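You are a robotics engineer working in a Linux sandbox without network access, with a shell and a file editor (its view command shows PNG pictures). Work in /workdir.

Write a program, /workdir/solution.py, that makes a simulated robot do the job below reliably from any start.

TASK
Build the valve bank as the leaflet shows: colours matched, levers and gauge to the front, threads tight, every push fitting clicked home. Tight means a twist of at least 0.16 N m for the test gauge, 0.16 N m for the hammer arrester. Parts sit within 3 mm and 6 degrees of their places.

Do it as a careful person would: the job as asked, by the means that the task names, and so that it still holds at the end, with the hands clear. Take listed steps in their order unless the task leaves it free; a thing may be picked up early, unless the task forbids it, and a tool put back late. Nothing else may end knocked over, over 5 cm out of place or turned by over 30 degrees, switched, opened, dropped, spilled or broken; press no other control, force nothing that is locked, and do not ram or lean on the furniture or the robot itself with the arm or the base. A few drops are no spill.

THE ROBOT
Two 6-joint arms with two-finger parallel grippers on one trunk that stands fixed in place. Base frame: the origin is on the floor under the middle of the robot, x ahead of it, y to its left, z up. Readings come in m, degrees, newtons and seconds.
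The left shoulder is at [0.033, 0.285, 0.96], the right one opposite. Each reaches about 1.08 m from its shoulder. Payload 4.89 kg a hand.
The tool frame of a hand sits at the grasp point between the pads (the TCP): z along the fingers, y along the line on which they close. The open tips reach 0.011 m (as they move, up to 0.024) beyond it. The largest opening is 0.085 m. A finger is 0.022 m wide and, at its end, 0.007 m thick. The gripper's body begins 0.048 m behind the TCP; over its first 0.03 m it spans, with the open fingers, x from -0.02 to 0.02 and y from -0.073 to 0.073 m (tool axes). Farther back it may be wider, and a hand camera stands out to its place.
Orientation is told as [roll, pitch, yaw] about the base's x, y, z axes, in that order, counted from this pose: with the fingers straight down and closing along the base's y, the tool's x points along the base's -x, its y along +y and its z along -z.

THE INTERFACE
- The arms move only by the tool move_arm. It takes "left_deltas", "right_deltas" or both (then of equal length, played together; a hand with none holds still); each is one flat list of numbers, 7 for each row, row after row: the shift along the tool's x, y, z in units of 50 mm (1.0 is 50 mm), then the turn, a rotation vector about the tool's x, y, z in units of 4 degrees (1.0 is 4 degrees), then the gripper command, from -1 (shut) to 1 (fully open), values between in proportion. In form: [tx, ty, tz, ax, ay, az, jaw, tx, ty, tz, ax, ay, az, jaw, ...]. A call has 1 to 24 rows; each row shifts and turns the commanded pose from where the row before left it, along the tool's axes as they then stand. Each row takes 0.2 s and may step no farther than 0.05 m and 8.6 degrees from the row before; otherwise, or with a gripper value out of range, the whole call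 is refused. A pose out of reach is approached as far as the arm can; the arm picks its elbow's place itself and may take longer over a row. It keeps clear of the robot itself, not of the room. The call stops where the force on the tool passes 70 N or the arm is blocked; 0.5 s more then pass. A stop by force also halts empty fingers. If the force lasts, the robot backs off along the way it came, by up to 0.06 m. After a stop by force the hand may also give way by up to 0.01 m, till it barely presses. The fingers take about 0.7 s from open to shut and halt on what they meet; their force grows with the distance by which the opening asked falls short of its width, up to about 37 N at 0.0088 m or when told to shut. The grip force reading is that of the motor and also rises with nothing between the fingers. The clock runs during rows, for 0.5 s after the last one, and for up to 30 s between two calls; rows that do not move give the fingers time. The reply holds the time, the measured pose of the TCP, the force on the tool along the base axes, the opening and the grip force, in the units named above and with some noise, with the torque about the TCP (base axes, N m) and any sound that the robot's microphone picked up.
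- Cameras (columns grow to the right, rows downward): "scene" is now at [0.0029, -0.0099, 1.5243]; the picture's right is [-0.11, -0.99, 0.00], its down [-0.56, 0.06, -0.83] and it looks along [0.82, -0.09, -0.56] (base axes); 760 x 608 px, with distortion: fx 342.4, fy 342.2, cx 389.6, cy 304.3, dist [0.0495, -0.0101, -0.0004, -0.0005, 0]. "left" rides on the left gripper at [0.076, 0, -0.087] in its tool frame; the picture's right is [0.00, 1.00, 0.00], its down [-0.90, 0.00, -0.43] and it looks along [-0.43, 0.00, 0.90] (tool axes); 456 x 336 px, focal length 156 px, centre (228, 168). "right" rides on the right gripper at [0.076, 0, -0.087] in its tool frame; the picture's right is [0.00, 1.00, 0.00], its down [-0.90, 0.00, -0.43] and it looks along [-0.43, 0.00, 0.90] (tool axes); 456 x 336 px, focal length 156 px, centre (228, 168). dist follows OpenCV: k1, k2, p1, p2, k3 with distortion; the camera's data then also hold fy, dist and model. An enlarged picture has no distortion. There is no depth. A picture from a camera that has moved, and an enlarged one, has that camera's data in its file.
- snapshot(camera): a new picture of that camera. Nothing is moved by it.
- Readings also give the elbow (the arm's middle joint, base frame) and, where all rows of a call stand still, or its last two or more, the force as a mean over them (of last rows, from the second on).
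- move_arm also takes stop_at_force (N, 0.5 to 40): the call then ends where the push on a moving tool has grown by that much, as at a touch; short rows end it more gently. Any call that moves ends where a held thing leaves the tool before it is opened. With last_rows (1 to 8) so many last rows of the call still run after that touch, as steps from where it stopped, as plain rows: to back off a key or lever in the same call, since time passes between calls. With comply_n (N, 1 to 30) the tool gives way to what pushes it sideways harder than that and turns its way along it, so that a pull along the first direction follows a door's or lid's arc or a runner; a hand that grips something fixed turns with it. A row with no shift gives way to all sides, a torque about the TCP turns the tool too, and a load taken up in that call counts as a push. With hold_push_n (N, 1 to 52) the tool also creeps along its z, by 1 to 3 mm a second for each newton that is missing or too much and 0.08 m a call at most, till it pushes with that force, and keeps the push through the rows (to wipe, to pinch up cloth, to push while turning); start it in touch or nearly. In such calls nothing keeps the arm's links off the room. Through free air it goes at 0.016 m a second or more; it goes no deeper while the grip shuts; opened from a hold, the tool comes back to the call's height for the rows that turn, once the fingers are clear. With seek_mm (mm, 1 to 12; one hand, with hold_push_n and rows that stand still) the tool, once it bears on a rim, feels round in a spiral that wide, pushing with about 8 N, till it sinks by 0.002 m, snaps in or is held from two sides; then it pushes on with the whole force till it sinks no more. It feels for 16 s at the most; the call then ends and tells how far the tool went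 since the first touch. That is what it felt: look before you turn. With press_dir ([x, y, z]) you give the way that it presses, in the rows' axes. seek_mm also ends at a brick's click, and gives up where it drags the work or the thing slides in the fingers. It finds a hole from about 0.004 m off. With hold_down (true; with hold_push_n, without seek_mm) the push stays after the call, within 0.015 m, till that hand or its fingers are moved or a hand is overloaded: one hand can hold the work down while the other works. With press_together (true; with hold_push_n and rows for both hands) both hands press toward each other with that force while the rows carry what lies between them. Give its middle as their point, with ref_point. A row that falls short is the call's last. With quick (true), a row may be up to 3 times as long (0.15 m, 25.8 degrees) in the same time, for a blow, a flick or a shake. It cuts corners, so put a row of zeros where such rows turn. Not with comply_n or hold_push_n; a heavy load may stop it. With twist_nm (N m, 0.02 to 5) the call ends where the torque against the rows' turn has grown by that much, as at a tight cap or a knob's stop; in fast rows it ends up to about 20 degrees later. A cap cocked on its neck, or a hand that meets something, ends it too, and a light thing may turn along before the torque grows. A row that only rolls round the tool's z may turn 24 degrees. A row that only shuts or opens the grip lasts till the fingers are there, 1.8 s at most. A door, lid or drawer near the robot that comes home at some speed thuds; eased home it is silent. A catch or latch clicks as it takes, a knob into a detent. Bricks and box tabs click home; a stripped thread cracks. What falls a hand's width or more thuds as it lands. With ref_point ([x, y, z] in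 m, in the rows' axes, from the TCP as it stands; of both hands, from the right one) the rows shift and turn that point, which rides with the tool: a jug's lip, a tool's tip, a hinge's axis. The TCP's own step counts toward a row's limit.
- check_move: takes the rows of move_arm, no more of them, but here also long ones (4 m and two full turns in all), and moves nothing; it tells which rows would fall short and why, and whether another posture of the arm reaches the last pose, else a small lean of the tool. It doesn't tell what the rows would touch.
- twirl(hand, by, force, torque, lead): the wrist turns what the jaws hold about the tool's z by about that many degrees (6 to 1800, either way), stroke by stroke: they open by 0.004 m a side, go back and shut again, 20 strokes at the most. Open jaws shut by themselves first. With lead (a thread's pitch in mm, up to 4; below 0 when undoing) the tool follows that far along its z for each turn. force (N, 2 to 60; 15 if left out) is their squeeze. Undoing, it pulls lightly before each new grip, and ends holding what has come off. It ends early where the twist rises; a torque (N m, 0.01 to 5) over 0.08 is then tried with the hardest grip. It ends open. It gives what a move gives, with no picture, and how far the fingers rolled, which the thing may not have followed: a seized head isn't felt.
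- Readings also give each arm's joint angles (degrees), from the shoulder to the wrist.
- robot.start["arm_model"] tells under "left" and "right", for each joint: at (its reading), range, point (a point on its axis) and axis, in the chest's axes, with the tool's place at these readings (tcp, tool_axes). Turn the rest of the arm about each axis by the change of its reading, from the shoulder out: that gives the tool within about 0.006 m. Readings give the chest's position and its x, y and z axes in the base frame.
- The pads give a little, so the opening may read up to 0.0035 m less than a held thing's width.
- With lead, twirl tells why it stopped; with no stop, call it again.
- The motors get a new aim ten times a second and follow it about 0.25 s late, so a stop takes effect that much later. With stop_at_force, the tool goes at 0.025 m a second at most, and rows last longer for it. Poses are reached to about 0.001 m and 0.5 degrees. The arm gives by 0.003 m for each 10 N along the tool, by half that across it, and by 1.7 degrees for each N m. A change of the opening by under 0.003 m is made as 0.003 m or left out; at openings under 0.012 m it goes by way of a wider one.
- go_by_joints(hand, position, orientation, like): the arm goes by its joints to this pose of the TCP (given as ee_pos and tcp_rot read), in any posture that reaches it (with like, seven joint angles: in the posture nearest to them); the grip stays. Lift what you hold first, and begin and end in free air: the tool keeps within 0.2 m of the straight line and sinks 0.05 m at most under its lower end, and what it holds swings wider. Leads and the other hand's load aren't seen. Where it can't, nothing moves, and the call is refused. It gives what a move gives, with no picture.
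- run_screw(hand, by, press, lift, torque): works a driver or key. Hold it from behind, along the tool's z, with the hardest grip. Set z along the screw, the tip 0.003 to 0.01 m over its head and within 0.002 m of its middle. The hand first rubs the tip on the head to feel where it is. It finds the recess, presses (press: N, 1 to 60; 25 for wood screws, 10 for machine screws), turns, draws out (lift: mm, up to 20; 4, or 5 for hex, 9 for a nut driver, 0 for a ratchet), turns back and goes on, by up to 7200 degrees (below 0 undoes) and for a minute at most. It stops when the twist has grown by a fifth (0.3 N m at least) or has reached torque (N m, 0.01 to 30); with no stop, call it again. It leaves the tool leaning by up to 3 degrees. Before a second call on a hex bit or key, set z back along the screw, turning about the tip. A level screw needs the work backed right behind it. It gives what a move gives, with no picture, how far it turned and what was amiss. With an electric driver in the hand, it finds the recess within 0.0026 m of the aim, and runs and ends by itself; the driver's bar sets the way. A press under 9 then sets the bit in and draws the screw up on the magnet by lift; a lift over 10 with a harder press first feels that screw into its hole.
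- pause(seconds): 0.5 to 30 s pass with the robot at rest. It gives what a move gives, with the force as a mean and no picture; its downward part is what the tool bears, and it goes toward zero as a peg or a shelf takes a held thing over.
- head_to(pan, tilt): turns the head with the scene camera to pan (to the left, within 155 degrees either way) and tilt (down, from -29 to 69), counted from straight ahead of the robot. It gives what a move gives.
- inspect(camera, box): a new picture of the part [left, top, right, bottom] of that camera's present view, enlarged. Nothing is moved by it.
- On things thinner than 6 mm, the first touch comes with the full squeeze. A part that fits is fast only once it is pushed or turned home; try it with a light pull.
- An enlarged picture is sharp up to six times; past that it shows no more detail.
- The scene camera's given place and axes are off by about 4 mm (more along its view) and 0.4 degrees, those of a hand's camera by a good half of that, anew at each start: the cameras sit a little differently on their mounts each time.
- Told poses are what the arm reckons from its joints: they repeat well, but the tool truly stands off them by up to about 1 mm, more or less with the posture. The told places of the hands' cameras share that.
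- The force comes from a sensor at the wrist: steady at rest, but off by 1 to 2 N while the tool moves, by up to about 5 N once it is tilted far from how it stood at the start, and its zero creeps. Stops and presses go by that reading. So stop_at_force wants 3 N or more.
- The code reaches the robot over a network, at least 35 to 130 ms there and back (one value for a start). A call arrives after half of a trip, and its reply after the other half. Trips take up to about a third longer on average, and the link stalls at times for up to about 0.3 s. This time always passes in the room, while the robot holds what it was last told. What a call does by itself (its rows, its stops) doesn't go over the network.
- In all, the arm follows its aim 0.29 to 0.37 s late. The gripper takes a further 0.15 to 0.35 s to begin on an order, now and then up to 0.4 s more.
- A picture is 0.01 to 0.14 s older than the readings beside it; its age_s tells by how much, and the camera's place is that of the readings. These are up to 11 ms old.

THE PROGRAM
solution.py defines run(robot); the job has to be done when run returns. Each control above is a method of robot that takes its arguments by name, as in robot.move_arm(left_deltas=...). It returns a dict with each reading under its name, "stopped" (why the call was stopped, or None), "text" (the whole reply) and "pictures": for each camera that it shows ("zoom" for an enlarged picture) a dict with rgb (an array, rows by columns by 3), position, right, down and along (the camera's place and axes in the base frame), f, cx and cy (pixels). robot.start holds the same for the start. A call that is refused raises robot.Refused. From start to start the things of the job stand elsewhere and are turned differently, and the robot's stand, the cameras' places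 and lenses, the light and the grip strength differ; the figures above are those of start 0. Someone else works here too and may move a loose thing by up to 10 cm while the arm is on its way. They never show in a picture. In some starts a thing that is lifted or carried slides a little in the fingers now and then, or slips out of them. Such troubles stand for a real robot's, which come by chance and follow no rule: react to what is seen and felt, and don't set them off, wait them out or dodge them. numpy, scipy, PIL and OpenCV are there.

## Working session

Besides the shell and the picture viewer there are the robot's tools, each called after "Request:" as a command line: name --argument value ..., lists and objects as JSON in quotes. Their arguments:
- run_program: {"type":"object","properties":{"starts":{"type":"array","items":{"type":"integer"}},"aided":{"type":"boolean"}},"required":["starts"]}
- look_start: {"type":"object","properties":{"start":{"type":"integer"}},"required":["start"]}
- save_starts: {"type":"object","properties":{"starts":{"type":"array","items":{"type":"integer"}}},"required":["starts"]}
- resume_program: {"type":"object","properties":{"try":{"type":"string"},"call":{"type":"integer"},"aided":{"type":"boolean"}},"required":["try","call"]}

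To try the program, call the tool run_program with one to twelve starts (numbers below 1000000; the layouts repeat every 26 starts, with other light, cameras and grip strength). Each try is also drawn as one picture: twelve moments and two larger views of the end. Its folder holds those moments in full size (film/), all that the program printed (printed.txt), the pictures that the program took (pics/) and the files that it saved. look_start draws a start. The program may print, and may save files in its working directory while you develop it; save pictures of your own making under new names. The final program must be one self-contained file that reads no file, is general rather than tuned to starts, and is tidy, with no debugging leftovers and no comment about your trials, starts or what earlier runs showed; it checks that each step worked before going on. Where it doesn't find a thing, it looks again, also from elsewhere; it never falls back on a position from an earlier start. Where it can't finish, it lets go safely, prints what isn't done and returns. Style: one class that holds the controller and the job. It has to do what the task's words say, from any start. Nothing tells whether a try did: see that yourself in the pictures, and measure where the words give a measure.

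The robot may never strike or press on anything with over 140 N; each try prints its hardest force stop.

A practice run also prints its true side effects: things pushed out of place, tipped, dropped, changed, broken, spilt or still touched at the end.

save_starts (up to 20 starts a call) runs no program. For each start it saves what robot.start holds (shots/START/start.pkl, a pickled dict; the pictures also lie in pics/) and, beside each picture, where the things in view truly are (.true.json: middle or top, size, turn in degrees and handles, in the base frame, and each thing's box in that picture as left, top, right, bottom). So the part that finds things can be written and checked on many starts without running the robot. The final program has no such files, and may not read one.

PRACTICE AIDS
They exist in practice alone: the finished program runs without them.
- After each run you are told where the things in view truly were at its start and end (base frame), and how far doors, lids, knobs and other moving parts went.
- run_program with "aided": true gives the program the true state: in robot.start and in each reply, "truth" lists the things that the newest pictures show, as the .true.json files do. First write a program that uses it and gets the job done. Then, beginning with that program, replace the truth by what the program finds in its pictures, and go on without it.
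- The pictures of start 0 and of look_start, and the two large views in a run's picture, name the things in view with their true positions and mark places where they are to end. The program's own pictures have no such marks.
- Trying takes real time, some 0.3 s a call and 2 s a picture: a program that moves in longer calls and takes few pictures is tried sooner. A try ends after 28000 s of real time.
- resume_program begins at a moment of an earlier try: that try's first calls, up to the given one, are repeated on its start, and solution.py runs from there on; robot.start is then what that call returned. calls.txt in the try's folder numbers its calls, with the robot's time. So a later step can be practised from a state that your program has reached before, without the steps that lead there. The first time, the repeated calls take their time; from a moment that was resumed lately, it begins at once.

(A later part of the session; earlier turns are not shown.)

View /workdir/runs/040_start184/film.png

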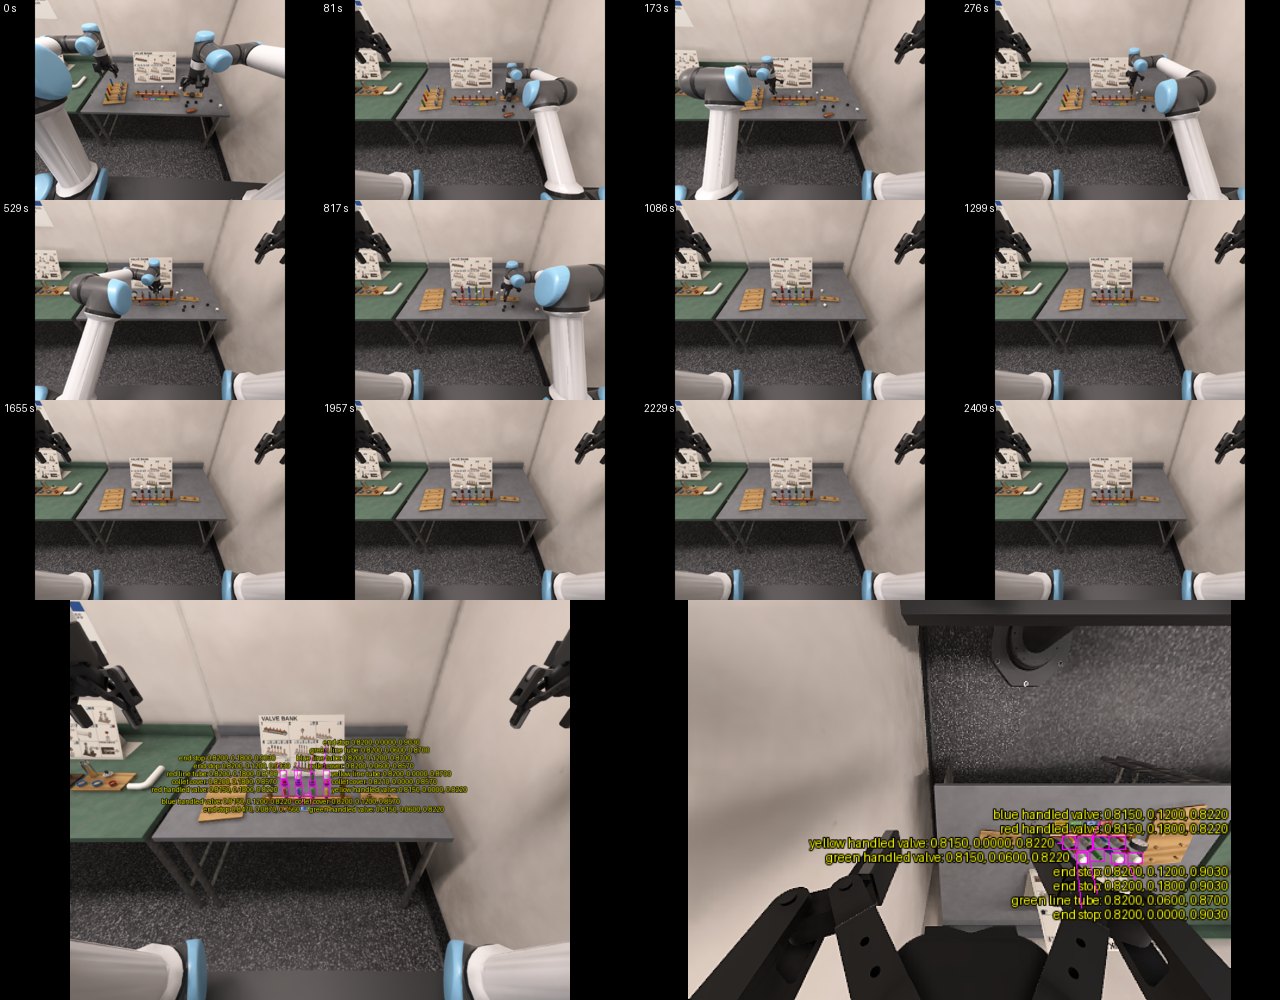

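View /workdir/runs/040_start190/film.png

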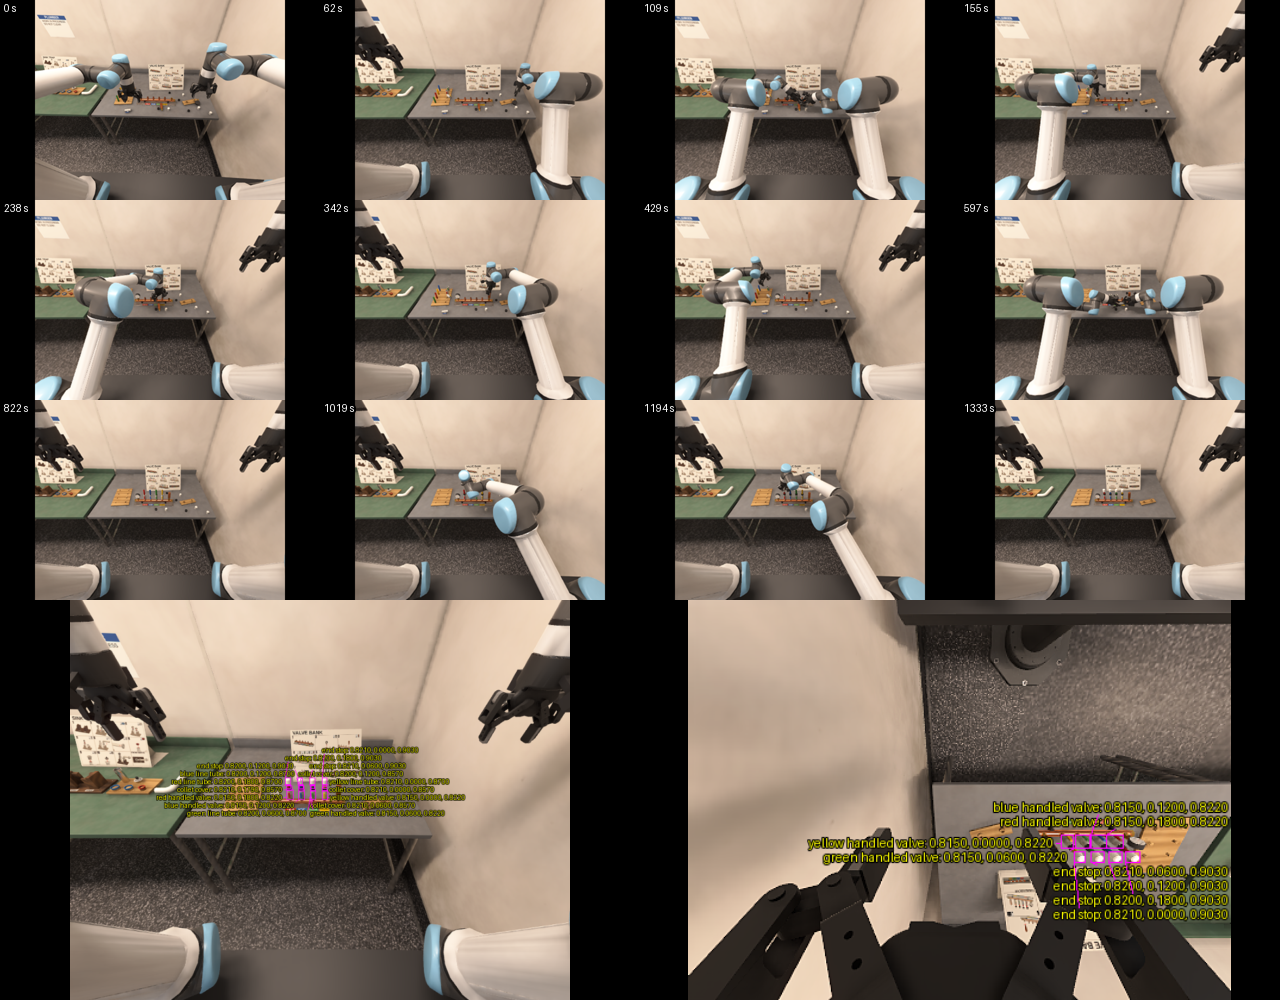

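```bash
cd /workdir && sed -n 420,940p solution.py
```

```text
    scale = view.f / depth
    pixels = max(1.6, reach * np.median(scale))
    miss, contrast = nearest_edges(view, spots, normals, pixels)
    length = np.minimum(np.linalg.norm(along, axis=1) / 1e-4 / scale, 1)
    slope = np.column_stack([normals, -((spots - view.centre) / view.f * normals).sum(1)]) * scale[:, None]
    support = np.clip((contrast - 0.012) / 0.04, 0, 1) * np.maximum(0, 1 - (miss / pixels) ** 2) ** 2
    return Record(points=points, slope=slope @ eye[:3, :3].T, miss=miss, support=support, length=length,
                  weight=support * length / 3)


def moved(pose, step, pivot):
    """A pose after a small shift and turn about a pivot."""
    return frame(pivot) @ nudge(step) @ frame(-pivot) @ pose


def fit(body, pose, views, play, reaches=(3, 2, 1.3, 0.8, 0.6), blockers=()):
    """Move a shape till its outline lies on the views' edges. Play is how far it may be expected to move:
    mm along and degrees about the base's axes. Gives the pose and the share of the outline that is confirmed."""
    stiffness = 1 / np.square(np.multiply(play, [MM] * 3 + [np.radians(1)] * 3))
    total, confirmed = np.zeros(6), 0.0
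    for reach in reaches:
        pivot = carry(pose, body.middle)
        terms = [t for t in (edge_terms(body, pose, v, reach * MM, blockers) for v in views) if t]
        if not terms:
            return pose, 0.0
        rows = np.vstack([np.hstack([t.slope, np.cross(t.points - pivot, t.slope)]) for t in terms])
        weight, miss, length = (np.concatenate([getattr(t, k) for t in terms]) for k in ("weight", "miss", "length"))
        normal, pull = rows.T * weight @ rows + np.diag(stiffness), rows.T @ (weight * miss) - stiffness * total
        step = np.linalg.solve(normal, pull)
        pose, total, confirmed = moved(pose, step, pivot), total + step, 3 * weight.sum() / length.sum()
    return pose, confirmed


def register(view, things, blockers):
    """Shift a view's camera till the outlines of some things lie on its edges. Gives that shift as a pose."""
    total = np.zeros(3)
    for reach in (2.5, 1.6, 1, 0.7, 0.6):
        terms = [edge_terms(t.body, t.pose, view, reach * MM, [b for b in things + blockers if b is not t])
                 for t in things]
        normal = np.eye(3) / MM ** 2 + sum(t.slope.T * t.weight @ t.slope for t in terms if t)
        step = np.linalg.solve(normal, -total / MM ** 2 - sum(t.slope.T @ (t.weight * t.miss) for t in terms if t))
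        view.told, total = frame(step) @ view.told, total + step
    return frame(total)


def calibrate(body, pose, views, reaches):
    """Fit a shape that stands on the table together with the mounts of the cameras that see it.
    Gives its pose and, for each view, the share of its outline that is confirmed."""
    cameras = list({id(v.camera): v.camera for v in views}.values())
    plays = [[50, 50, 0.01, 0.002, 0.002, 5]] + [c.play for c in cameras]
    stiffness = 1 / np.square(np.multiply(plays, [MM] * 3 + [np.radians(1)] * 3)).ravel()
    for reach in reaches:
        total = np.concatenate([np.zeros(6)] + [[*c.mount[:3, 3], *np.radians(rotation_between(np.eye(4), c.mount))]
                                                for c in cameras])
        normal, pull, confirmed = np.diag(stiffness), -stiffness * total, []
        for view in views:
            t, eye = edge_terms(body, pose, view, reach * MM), eye_of(view)
            if t:
                rows = np.zeros((len(t.miss), len(total)))
                first = 6 + 6 * [c is view.camera for c in cameras].index(True)
                rows[:, :6] = np.hstack([t.slope, np.cross(t.points - pose[:3, 3], t.slope)])
                rows[:, first:first + 6] = -np.hstack([t.slope @ eye[:3, :3],
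                                                       np.cross(t.points - eye[:3, 3], t.slope) @ eye[:3, :3]])
                normal, pull = normal + rows.T * t.weight @ rows, pull + rows.T @ (t.weight * t.miss)
                confirmed.append(t.support.mean())
        steps = np.linalg.solve(normal, pull).reshape(-1, 6)
        pose = moved(pose, steps[0], pose[:3, 3])
        for camera, step in zip(cameras, steps[1:]):
            camera.mount = camera.mount @ nudge(step)
    return pose, confirmed


def calibrate_roughly(body, pose, views):
    """Find a shape on the table in each of one camera's views by itself, and put the differences
    down to a shift of the camera on its mount. Gives the shape's pose."""
    camera = views[0].camera
    camera.mount = np.eye(4)
    guesses = [shift(x * MM, y * MM) @ pose for x, y in itertools.product(range(-18, 19, 6), repeat=2)]
    watched = np.mean([on_level(view, view.size / 2, TABLE) for view in views], axis=0)
    rows, shifts = [], []
    for view in views:
        fits = [fit(body, guess, [view], [30, 30, 10, 0.3, 0.3, 1], (6, 4, 3, 2)) for guess in guesses]
        seen = max(fits, key=lambda f: f[1])[0]
        rows.append(np.hstack([np.eye(3)[:, :2], -view.told[:3, :3]]))
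        shifts.append(carry(seen @ inverse(pose), watched) - watched)
    x, y, *mount = np.linalg.lstsq(np.vstack(rows), np.concatenate(shifts), rcond=None)[0]
    camera.mount = frame(mount)
    return shift(x, y) @ pose


# ---------------------------------------------------------------- the things of the job
# A part's frame lies at its lower end as it is built in: z up along its axis, x to the back.

TABLE = 0.740
COLOURS = ("red", "blue", "green", "yellow")
STUBS = dict(zip(COLOURS, (90, 30, -30, -90)))
PORTS = {"gauge": 162, "arrester": -162}


def kind_of(name):
    return name.split()[-1]


def has_front(name):
    return kind_of(name) in ("valve", "gauge")


def unspun(name, pose, reference):
    """A part's pose. A round part, whose turn about its axis can't be seen, keeps that of the reference."""
    return pose if has_front(name) else aimed(pose[:3, 3], pose[:3, 2], reference[:3, 0])


def end_for_end(body):
    return shift(z=2 * body.middle[2]) @ turn(Y, 180)


def manifold_shape():
    along = shift(z=28 * MM) @ turn(X, -90)
    solids = [block("steel", (-54.6, 34.6), (-209.8, 209.8), (0, 3.6)),
              solid("copper", -181, 181, 13.4, at=along, rims=(False, False))]
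    for colour, y in STUBS.items():
        at = shift(y=y * MM)
        solids += [solid("copper", 38, 50, 10.2, at=at, rims=(False, False)), mouth(72, 5.7, at=at),
                   solid("copper", 50, 72, 7.45, at=at, rims=(False, True)),
                   block(colour, (-49.7, -28.3), (-25.7, 25.7), (3.6, 3.8), at)]
    for y in PORTS.values():
        side, at = np.sign(y), shift(y=y * MM)
        solids += [solid("brass", 36, 58, 11.05, at=at, rims=(False, True)), mouth(58, 7.45, at=at),
                   block("black", (-19.4, 19.4), (-7.4, 7.4), (3.6, 28.8), shift(y=side * 125 * MM)),
                   solid("brass", *sorted((side * 180.8, side * 199.6)), 15.3, sides=6, at=along @ turn(Z, 30))]
    return shape(*solids)


def valve_shape(colour):
    return shape(*lathe("grey", [(0, 12.6), (16.4, 12.6), (22.2, 13.6), (34, 13.6), (39.8, 12.6), (56.2, 12.6)]),
                 mouth(56.2, 9.4), mouth(0, 9.4, False),
                 solid("grey", 12, 17.8, 6, at=shift(z=28 * MM) @ turn(Y, -90), rims=(False, False)),
                 block(colour, (-23.4, -17.8), (-4.9, 4.9), (14.9, 49.2)))


def gauge_shape():
    at = shift(z=45.5 * MM) @ turn(Y, 90)
    return shape(solid("brass", 0, 11.9, 6.05), solid("brass", 11.9, 21.8, 9.8, sides=6, at=turn(Z, 30)),
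                 *lathe("black", [(-11, 23.3), (-9.6, 24.95), (9.6, 24.95), (11, 23.3)], at, 40, crease=60),
                 solid("dial", -11.1, -10.8, 22.6, sides=40, at=at, rims=(True, False)))


def arrester_shape():
    return shape(solid("brass", 0, 12.1, 6.05), solid("brass", 12.1, 21.4, 9.5, sides=12),
                 *lathe("copper", [(21.4, 7.7), (27.3, 13.35), (84.3, 13.35), (90.8, 10.8), (93.3, 3.6)]))


MANIFOLD = manifold_shape()
RACK = shape(block("wood", (-145, 145), (-90, 90), (0, 14)),
             *(solid("wood", 14, 28, 7, at=shift(x * MM, -50 * MM), rims=(False, True)) for x in (-105, -35, 35, 105)))
HOLDER = shape(block("wood", (-30, 30), (-85, 85), (0, 12)),
               *(solid("wood", 12, 24, 12, at=shift(y=y * MM), rims=(False, True)) for y in (-45, 45)))
LEAFLET = shape(block("paper", (0, 2), (-212, 212), (0, 302), turn(Y, 30)),
                block("foot", (2, 190), (-212, 212), (0, 1)))
WALL = shape(block("wall", (-1000, 700), (-900, -770), (0, 900)))
BODIES = {"gauge": gauge_shape(), "arrester": arrester_shape(),
          "cover": shape(solid("black", 0, 13.6, 12.55), mouth(13.6, 9.5), mouth(0, 9.5, False)),
          "stop": shape(*lathe("white", [(0, 12.6), (22.9, 12.6), (27, 9)], crease=45), mouth(0, 8.5, False)),
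          **{f"{colour} valve": valve_shape(colour) for colour in COLOURS},
          **{f"{colour} tube": shape(solid(colour, 0, 74.6, 8), mouth(74.6, 5.8), mouth(0, 5.8, False))
             for colour in COLOURS}}


def body_of(kind):
    return BODIES.get(kind) or BODIES[f"red {kind}"]


def leaflet_steps(site):
    """The steps of the job for a manifold at this pose, each a list of seats. A seat's travel is the
    way from where its part begins to go on till it is home. All parts that are pushed on click, save the covers."""
    def seat(name, y, home, entry, joint="push"):
        return Record(name=name, body=BODIES[name], pose=site @ shift(0, y * MM, home * MM),
                      travel=(entry - home) * MM, joint=joint, clicks=joint == "push" and name != "cover",
                      state="empty", fast=False, misses=0, corrections=0, failed_grasps=[])

    return [[seat(name, y, 47.8, 58, "screw")] for name, y in PORTS.items()] + [
        [seat(f"{colour} valve", y, 54, 72) for colour, y in STUBS.items()],
        [seat(f"{colour} tube", y, 92, 110) for colour, y in STUBS.items()],
        [seat("cover", y, 110, 166.6) for y in STUBS.values()],
        [seat("stop", y, 149.5, 166.6) for y in STUBS.values()]]


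# ---------------------------------------------------------------- finding things by their paint

ANY = (-999, 999)
PAINTS = {  # brightness, saturation and hue against the table's grey, and what the paint counts for
    "red": (ANY, (0.55, 9), (-25, 20), 3), "blue": (ANY, (0.2, 9), (195, 255), 3),
    "green": (ANY, (0.3, 9), (62, 140), 3), "yellow": (ANY, (0.85, 9), (43, 62), 3),
    "copper": (ANY, (0.35, 1.1), (15, 34), 1), "brass": (ANY, (0.62, 1.35), (34, 53), 3),
    "wood": (ANY, (0.25, 0.68), (30, 47), 1), "black": ((-9, -0.2), (-9, 0.22), ANY, 1),
    "white": ((0.08, 9), (-9, 0.2), ANY, 1), "dial": ((0.08, 9), (-9, 0.22), ANY, 1.5),
    "table": ((-0.15, 0.12), (-9, 0.15), ANY, 0), "grey": ((-0.6, 9), (-9, 0.27), ANY, 0.7)}


def paint_map(view, paint):
    """For each pixel how well it suits a paint, from -1 to 1."""
    if not view.paints:
        tone = view.tone - view.camera.grey
        reddish, yellowish = tone @ np.float32([1, -0.5, -0.5]), tone @ np.float32([0, 0.866, -0.866])
        hue = (np.degrees(np.arctan2(yellowish, reddish)) + 60) % 360 - 60
        view.colour = tone.max(2), np.hypot(reddish, yellowish), hue
    if paint not in view.paints:
        fits = [np.minimum(value - low, high - value) / soft
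                for value, (low, high), soft in zip(view.colour, PAINTS[paint], (0.3, 0.1, 3))]
        view.paints[paint] = np.clip(np.min(fits, axis=0), -0.7, 1) * (view.blind == 0)
    return view.paints[paint]


def globe(count):
    """Directions spread evenly over the sphere."""
    z = 1 - (2 * np.arange(count) + 1) / count
    turns = np.arange(count) * np.pi * (3 - np.sqrt(5))
    return np.column_stack([np.sqrt(1 - z * z) * np.cos(turns), np.sqrt(1 - z * z) * np.sin(turns), z])


VIEWPOINTS = globe(160)


def skin_of(body):
    """Spots on a shape's surface with their paints, and how much each counts as seen from each viewpoint."""
    if hasattr(body, "skin"):
        return body.skin
    chance, spots = np.random.default_rng(0), []
    for s in (s for s in body.solids if s.paint in PAINTS):
        n = len(s.corners) // 2
        low, high, flanks = s.corners[:n], s.corners[n:], s.normals[:n]
        low_next, high_next = np.roll(low, -1, 0), np.roll(high, -1, 0)
        faces = np.concatenate([np.stack(np.broadcast_arrays(*corners), 1) for corners in (
            (low, low_next, high), (low_next, high_next, high),
            (low, low_next, low.mean(0)), (high, high_next, high.mean(0)))])
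        areas = np.linalg.norm(np.cross(faces[:, 1] - faces[:, 0], faces[:, 2] - faces[:, 0]), axis=1) / 2
        count = int(areas.sum() * PAINTS[s.paint][3] / (np.linalg.norm(body.half) / 9) ** 2) + 12
        face = np.searchsorted(np.cumsum(areas), (np.arange(count) + 0.5) / count * areas.sum())
        normals = np.vstack([flanks, flanks, np.repeat(s.normals[n:], n, 0)])[face]
        points = (chance.dirichlet((1, 1, 1), count)[..., None] * faces[face]).sum(1)
        spots += [(p, normal, areas.sum() * PAINTS[s.paint][3] / count, s.paint) for p, normal in zip(points, normals)]
    points, normals, worth, paints = map(np.array, zip(*spots))
    counts = np.array([np.maximum(normals @ way, 0) * worth * ~hides(body, points + normals * 0.1 * MM, way)
                       for way in VIEWPOINTS])
    used = counts.any(0)
    paints, layer = np.unique(paints[used], return_inverse=True)
    body.skin = Record(points=points[used], paints=paints, layer=layer, counts=counts[:, used] / counts.sum(1).mean())
    return body.skin


def unexplained(view, paints, known):
    """The maps of some paints. Bare ground speaks against a paint; another thing, which may hide it, hardly does."""
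    taken, boards = np.zeros_like(view.blind), np.zeros_like(view.blind)
    for thing in known:
        for s in thing.body.solids:
            if s.paint != "steel":
                shade(boards if s.paint == "wood" else taken, view, [s], thing.pose)
    bare = np.where(boards, paint_map(view, "wood"), paint_map(view, "table")) > 0
    maps = np.array([paint_map(view, paint) for paint in paints], np.float32)
    maps = np.where(bare, np.minimum(maps, 0), np.maximum(maps, -0.25))
    maps[:, taken > 0] = -0.05
    maps[:, [0, -1]] = maps[:, :, [0, -1]] = 0
    return maps


def paint_scores(body, poses, views, maps, worth=1):
    """How well the views' colours suit a shape in each of many poses."""
    skin, scores = skin_of(body), 0
    for view, layers in zip(views, maps):
        local = inverse(eye_of(view)) @ poses
        ways = -np.einsum("nij,ni->nj", local[:, :3, :3], local[:, :3, 3]) - body.middle
        points = (local[:, :3, :3] @ skin.points.T + local[:, :3, 3:]).astype(np.float32)
        scale = view.f / np.maximum(points[:, 2], 0.01)
        u, v = (np.clip(points[:, i] * scale + view.centre[i] + 0.5, 0, view.size[i] - 1).astype(int) for i in (0, 1))
        scores = scores + (layers[skin.layer, v, u] * worth * skin.counts[(ways @ VIEWPOINTS.T).argmax(1)]).sum(1)
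    return scores / len(views)


def resting_poses(name):
    """The ways in which a thing can rest on level ground, the usual one first, each with its headings."""
    kind, round_about = kind_of(name), range(0, 360, 15)
    upright, upside_down = np.eye(4), turn(Y, 180)
    if kind == "manifold":
        return [(upright, range(-32, 33, 4))]
    if kind == "valve":
        lying = [turn(Y, 90) @ turn(Z, roll) for roll in (111, -111)]
        return [(pose, round_about) for pose in (upright, upside_down, *lying)]
    if kind == "gauge":
        return [(turn(Y, tilt) @ turn(Z, roll), round_about)
                for tilt, roll in ((90, 180), (90, 0), (66, 90), (66, -90), (0, 0))]
    standing, lying = [(upright, [0])] + [(upside_down, [0])] * (kind == "stop"), [(turn(Y, 90), round_about)]
    return lying + standing if kind == "arrester" else standing + lying


def ground(points, known):
    """The height of what lies under some points: the table, or a board or plate on it."""
    heights = np.full(len(points), TABLE)
    for thing in known:
        board = thing.body.solids[0]
        if board.paint in ("wood", "steel"):
            low, high = board.corners.min(0), board.corners.max(0)
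            local = carry(inverse(thing.pose), points)[:, :2]
            heights[((local > low[:2]) & (local < high[:2])).all(1)] = TABLE + high[2]
    return heights


def grounded(body, poses, known, leeway):
    """Poses shifted up or down to rest on the ground, or to within a leeway of that."""
    lowest = (poses[:, 2, :3] @ body.corners.T).min(1) + poses[:, 2, 3]
    under = ground(poses[:, :3, :3] @ body.middle + poses[:, :3, 3], known)
    poses[:, 2, 3] += np.clip(lowest, np.maximum(under - leeway, TABLE), under + leeway) - lowest
    return poses


def unsunk(thing, known):
    """A thing's pose, raised out of the table or board that it seems to reach into a little."""
    points = carry(thing.pose, thing.body.beads)
    under = np.min([ground(points + 4 * MM * heading(a), known) for a in range(0, 360, 90)], axis=0)
    return shift(z=np.clip((under - points[:, 2]).max(), 0, 8 * MM)) @ thing.pose


def level_mask(view, corners):
    """The pixels that show a convex patch of the table."""
    mask = np.zeros_like(view.blind)
    shade(mask, view, [Record(corners=corners)], np.eye(4), 0)
    return mask


def paint_patches(name, body, view, layers, allowed):
    """The pixels at the largest patches of each paint of a thing, each with the middle of that paint on the thing."""
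    skin = skin_of(body)
    scale = view.f / np.linalg.norm(on_level(view, view.size / 2, TABLE) - eye_of(view)[:3, 3])
    for i, paint in enumerate(skin.paints):
        if paint == "grey":
            layer = np.minimum(layers[i], paint_map(view, "white"))
        elif name == "manifold" and paint not in COLOURS:
            continue
        else:
            layer = layers[i]
        points = skin.points[skin.layer == i]
        blur = 0.4 * np.linalg.norm(points.std(0)) * scale
        shrink = max(1, int(blur / 3))
        patch = cv2.resize(np.maximum(layer, 0) ** 2 * allowed, None, fx=1 / shrink, fy=1 / shrink,
                           interpolation=cv2.INTER_AREA)
        near, far = (cv2.GaussianBlur(patch, (0, 0), times * blur / shrink) for times in (1, 3))
        patch = near - 0.7 * far
        for _ in range(4):
            _, strength, _, peak = cv2.minMaxLoc(patch)
            if strength < 0.015:
                break
            cv2.circle(patch, peak, int(3 * blur / shrink), 0, -1)
            yield (np.array(peak) + 0.5) * shrink, points.mean(0)


def laid_at(body, rest, headings, pixel, mark, view, known):
    """Resting poses, one for each heading, that put a mark on the shape at a pixel."""
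    mark = carry(rest, mark)
    lift = mark[2] - carry(rest, body.corners)[:, 2].min()
    spot = on_level(view, pixel, ground(on_level(view, pixel, [TABLE + 0.01 + lift]), known)[0] + lift)
    return grounded(body, np.array([frame(spot) @ turn(Z, h) @ frame(-mark) @ rest for h in headings]), known, 0)


def improved(body, poses, rate, known, free):
    """Random search round each pose for a better paint score; free poses may tilt and leave the ground."""
    chance, tries = np.random.default_rng(0), 40
    scatter = np.array([7 * MM, 7 * MM, 5 * MM * free, 0.22 * free, 0.22 * free, 0.2])
    scatter *= min(1, 0.05 / body.half.max()) ** np.repeat([-0.5, 0.7], 3)
    for share in (1, 1, 0.8, 0.6, 0.5, 0.4, 0.3, 0.2, 0.15):
        steps = chance.normal(size=(len(poses), tries, 6)) * scatter * share
        steps[:, 0] = 0
        steps, trials = steps.reshape(-1, 6), np.repeat(poses, tries, 0)
        middles = trials[:, :3, :3] @ body.middle + trials[:, :3, 3]
        trials[:, :3, :3] = Rotation.from_rotvec(steps[:, 3:]).as_matrix() @ trials[:, :3, :3]
        trials[:, :3, 3] = middles + steps[:, :3] - trials[:, :3, :3] @ body.middle
        scores = rate(grounded(body, trials, known, 0.02 * free)).reshape(-1, tries)
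        poses = trials[np.arange(len(poses)) * tries + scores.argmax(1)]
    return poses[np.argsort(-scores.max(1))]


def alike(body, first, second, within=4 * MM):
    """Whether two poses put a shape's paints in about the same places."""
    skin = skin_of(body)
    marks = [skin.points[skin.layer == i].mean(0) for i in range(len(skin.paints))] + [body.half * Z * 2, np.zeros(3)]
    return np.linalg.norm(carry(first, marks) - carry(second, marks), axis=1).max() < within


def likeliest_turns(body, pose, rate):
    """A part as it is and end for end, each at the turn about its axis that has the best paint score."""
    turns = np.array([turn(Z, degrees) for degrees in range(0, 360, 4)])
    return [(start @ turns)[rate(start @ turns).argmax()] for start in (pose, pose @ end_for_end(body))]


def painted(body, views):
    """The function that gives the paint scores of many poses of a shape in some views."""
    maps = [unexplained(view, skin_of(body).paints, []) for view in views]
    return functools.partial(paint_scores, body, views=views, maps=maps)


def refit(name, pose, views, play, blockers=()):
    """Fit a part that is about where it is thought to be, though its front may face another way."""
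    body, reaches = BODIES[name], (2, 1.3, 1, 0.8, 0.7)
    if not has_front(name):
        return fit(body, pose, views, play, reaches, blockers)
    rate = painted(body, views)
    fits = [fit(body, start, views, play, reaches, blockers) for start in [pose] + likeliest_turns(body, pose, rate)]
    merits = [confirmed + 0.5 * rate(fitted[None])[0] for fitted, confirmed in fits]
    return fits[np.argmax(np.add(merits, (0.03, 0, -0.06)))]


def seated_pose(seat, views, blockers):
    """How the part on a seat truly sits, be it proud or leaning, or None if the views don't show it there."""
    play, pivot = [1, 1, 2, 2, 2, 8], carry(seat.pose, (2 * seat.body.middle[2] - 0.07) * Z)
    guesses = [shift(z=rise) @ seat.pose for rise in np.arange(0, min(seat.travel + MM, 0.02), 2.5 * MM)]
    guesses += [moved(seat.pose, [0, 0, 0, *np.radians(lean) * heading(way)], pivot)
                for lean in (2.5, 5) for way in range(0, 360, 45)]
    fits = [fit(seat.body, guess, views, play, blockers=blockers) for guess in guesses]
    best = np.argmax([confirmed + 0.03 * (i == 0) for i, (_, confirmed) in enumerate(fits)])
    pose, confirmed = refit(seat.name, fits[best][0], views, play, blockers)
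    trust = confirmed + 0.5 * painted(seat.body, views)(pose[None])[0]
    return unspun(seat.name, pose, seat.pose) if trust > 0.55 else None


def is_proud(seat, pose):
    return pose[2, 3] - seat.pose[2, 3] > 1.8 * MM


def is_askew(seat, pose):
    """Whether the top of a part stands to one side of its place, or its front is turned away."""
    top = 2 * seat.body.middle[2] * Z
    aside = np.hypot(*(carry(pose, top) - carry(seat.pose, top))[:2])
    return aside > 1.5 * MM or abs(rotation_between(seat.pose, pose)[2]) > 3.5


def search(name, body, views, known, area, hints=()):
    """The pose of a thing over a patch of the table that the views bear out best, with a measure of trust."""
    skin = skin_of(body)
    maps = [unexplained(view, skin.paints, known) for view in views]
    rate = functools.partial(paint_scores, body, views=views, maps=maps)
    patches = list(paint_patches(name, body, views[-1], maps[-1], level_mask(views[-1], area)))
    free, candidates = len(views) > 1, list(hints)
    for rest, headings in resting_poses(name) if patches else ():
        guesses = [laid_at(body, rest, headings, *patch, views[-1], known) for patch in patches]
        guesses = np.vstack([poses[np.argsort(-rate(poses))[:3]] for poses in guesses])
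        poses = improved(body, guesses[np.argsort(-rate(guesses))[:6]], rate, known, free)
        candidates += [pose for i, pose in enumerate(poses) if not any(alike(body, pose, p) for p in poses[:i])][:4]
    usual = resting_poses(name)[0][0][2, :3]
    border = cv2.convexHull(np.float32(area[:, :2]))

    def judged(pose, reaches=(3, 2, 1.3, 0.8)):
        near = [t for t in known if gap(t.body, t.pose, body, pose, 0.08) < 0.08]
        play = [5, 5, 5, 10, 10, 10] if free else [5, 5, 0.1, 0.1, 0.1, 8]
        pose, confirmed = fit(body, pose, views, play, reaches, near)
        overlap = -min([0] + [gap(t.body, t.pose, body, pose, 0) for t in near if t.name not in ("rack", "holder")])
        trust = confirmed + 0.5 * min(rate(pose[None])[0], 1) - 60 * max(0, overlap - 2 * MM)
        if angle(pose[2, :3], usual) < 25:
            trust *= 1.04 if free else 1.2
        if kind_of(name) == "valve":
            trust -= np.clip(0.4 - 5 * rate(pose[None], worth=skin.paints[skin.layer] != "grey")[0], 0, 0.5)
        if cv2.pointPolygonTest(border, tuple(carry(pose, body.middle)[:2]), True) < -0.012:
            trust = 0
        return Record(name=name, body=body, pose=pose, trust=trust)

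    results = [judged(pose) for pose in candidates] + [judged(pose, (9, 7, 5, 3, 2, 1.3, 0.8)) for pose in candidates]
    best = max(results, key=lambda result: result.trust, default=None)
    if best and name in BODIES:
        others = [best.pose, *likeliest_turns(body, best.pose, rate)]
        best = max([best] + [judged(pose) for pose in others], key=lambda result: result.trust)
    return best


def find_parts(names, views, known, area, hints=(), least=0.5):
    """Parts over a patch of the table, the surest first, so that each bit of a view speaks for one part only."""
    names, found, best = list(names), [], {}
    while names:
        for name in sorted(set(names) - set(best)):
            expected = [t.pose for t in hints if t.name == name]
            best[name] = search(name, BODIES[name], views, known + found, area, expected)
        part = max(filter(None, best.values()), key=lambda t: t.trust, default=None)
        if part is None or part.trust < least:
            break
        part.pose = unsunk(part, known)
        found.append(part)
        names.remove(part.name)
        best = {name: t for name, t in best.items()
                if name != part.name and not (t and np.linalg.norm(middle_of(t) - middle_of(part)) < 0.1)}
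    return found


def find_fixture(name, body, view, known, area):
    """A board as the rectangle that covers most wood, or the leaflet as the long bright edge at its foot."""
    cell, reach = 2 * MM, np.array([350, 260])
    allowed = level_mask(view, area)
    if name == "leaflet":
        worth, height, size = np.clip((view.tone - view.camera.grey).min(2), 0, 0.6), TABLE, (212, 5)
    else:
        worth = np.float32(unexplained(view, ["wood"], known)[0] > 0)
        height, size = TABLE + body.solids[0].middle[2], (body.half[1::-1] * 2 / cell).astype(int)
    corners = np.float32([[0, 0], [1, 0], [0, 1], [1, 1]] * reach * 2)
    most, pose = 0, None
    for yaw in range(-50, 51, 2):
        def spots(cells):
            return carry(shift(*area.mean(0)[:2], height) @ turn(Z, yaw), (cells - reach) @ [Y, X] * cell)
        warp = cv2.getPerspectiveTransform(np.float32(project(view, spots(corners))), corners)
        level, within = (cv2.warpPerspective(m, warp, tuple(2 * reach)) for m in (worth, allowed))
        score = cv2.blur(level, tuple(size))
        if name == "leaflet":
            score = np.roll(score, -3, 0) - np.roll(score, 3, 0)
        _, strength, _, peak = cv2.minMaxLoc(score * within)
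        if strength > most:
            most, pose = strength, shift(*spots(np.array(peak))[:2], TABLE) @ turn(Z, yaw)
    if most < 0.2:
        return None
    fits = [fit(body, shift(x * MM, y * MM) @ pose, [view], [6, 6, 0.1, 0.1, 0.1, 2], (5, 4, 3, 2, 1.5))
            for x, y in itertools.product((-5, 0, 5), repeat=2)]
    return placed(name, body, max(fits, key=lambda f: f[1])[0])


# ---------------------------------------------------------------- room for the arms

CRUISE = 0.1  # the least height over the table at which an empty hand travels
CARRY = 0.04  # the same for a hand with a part, which so has little way to fall
```

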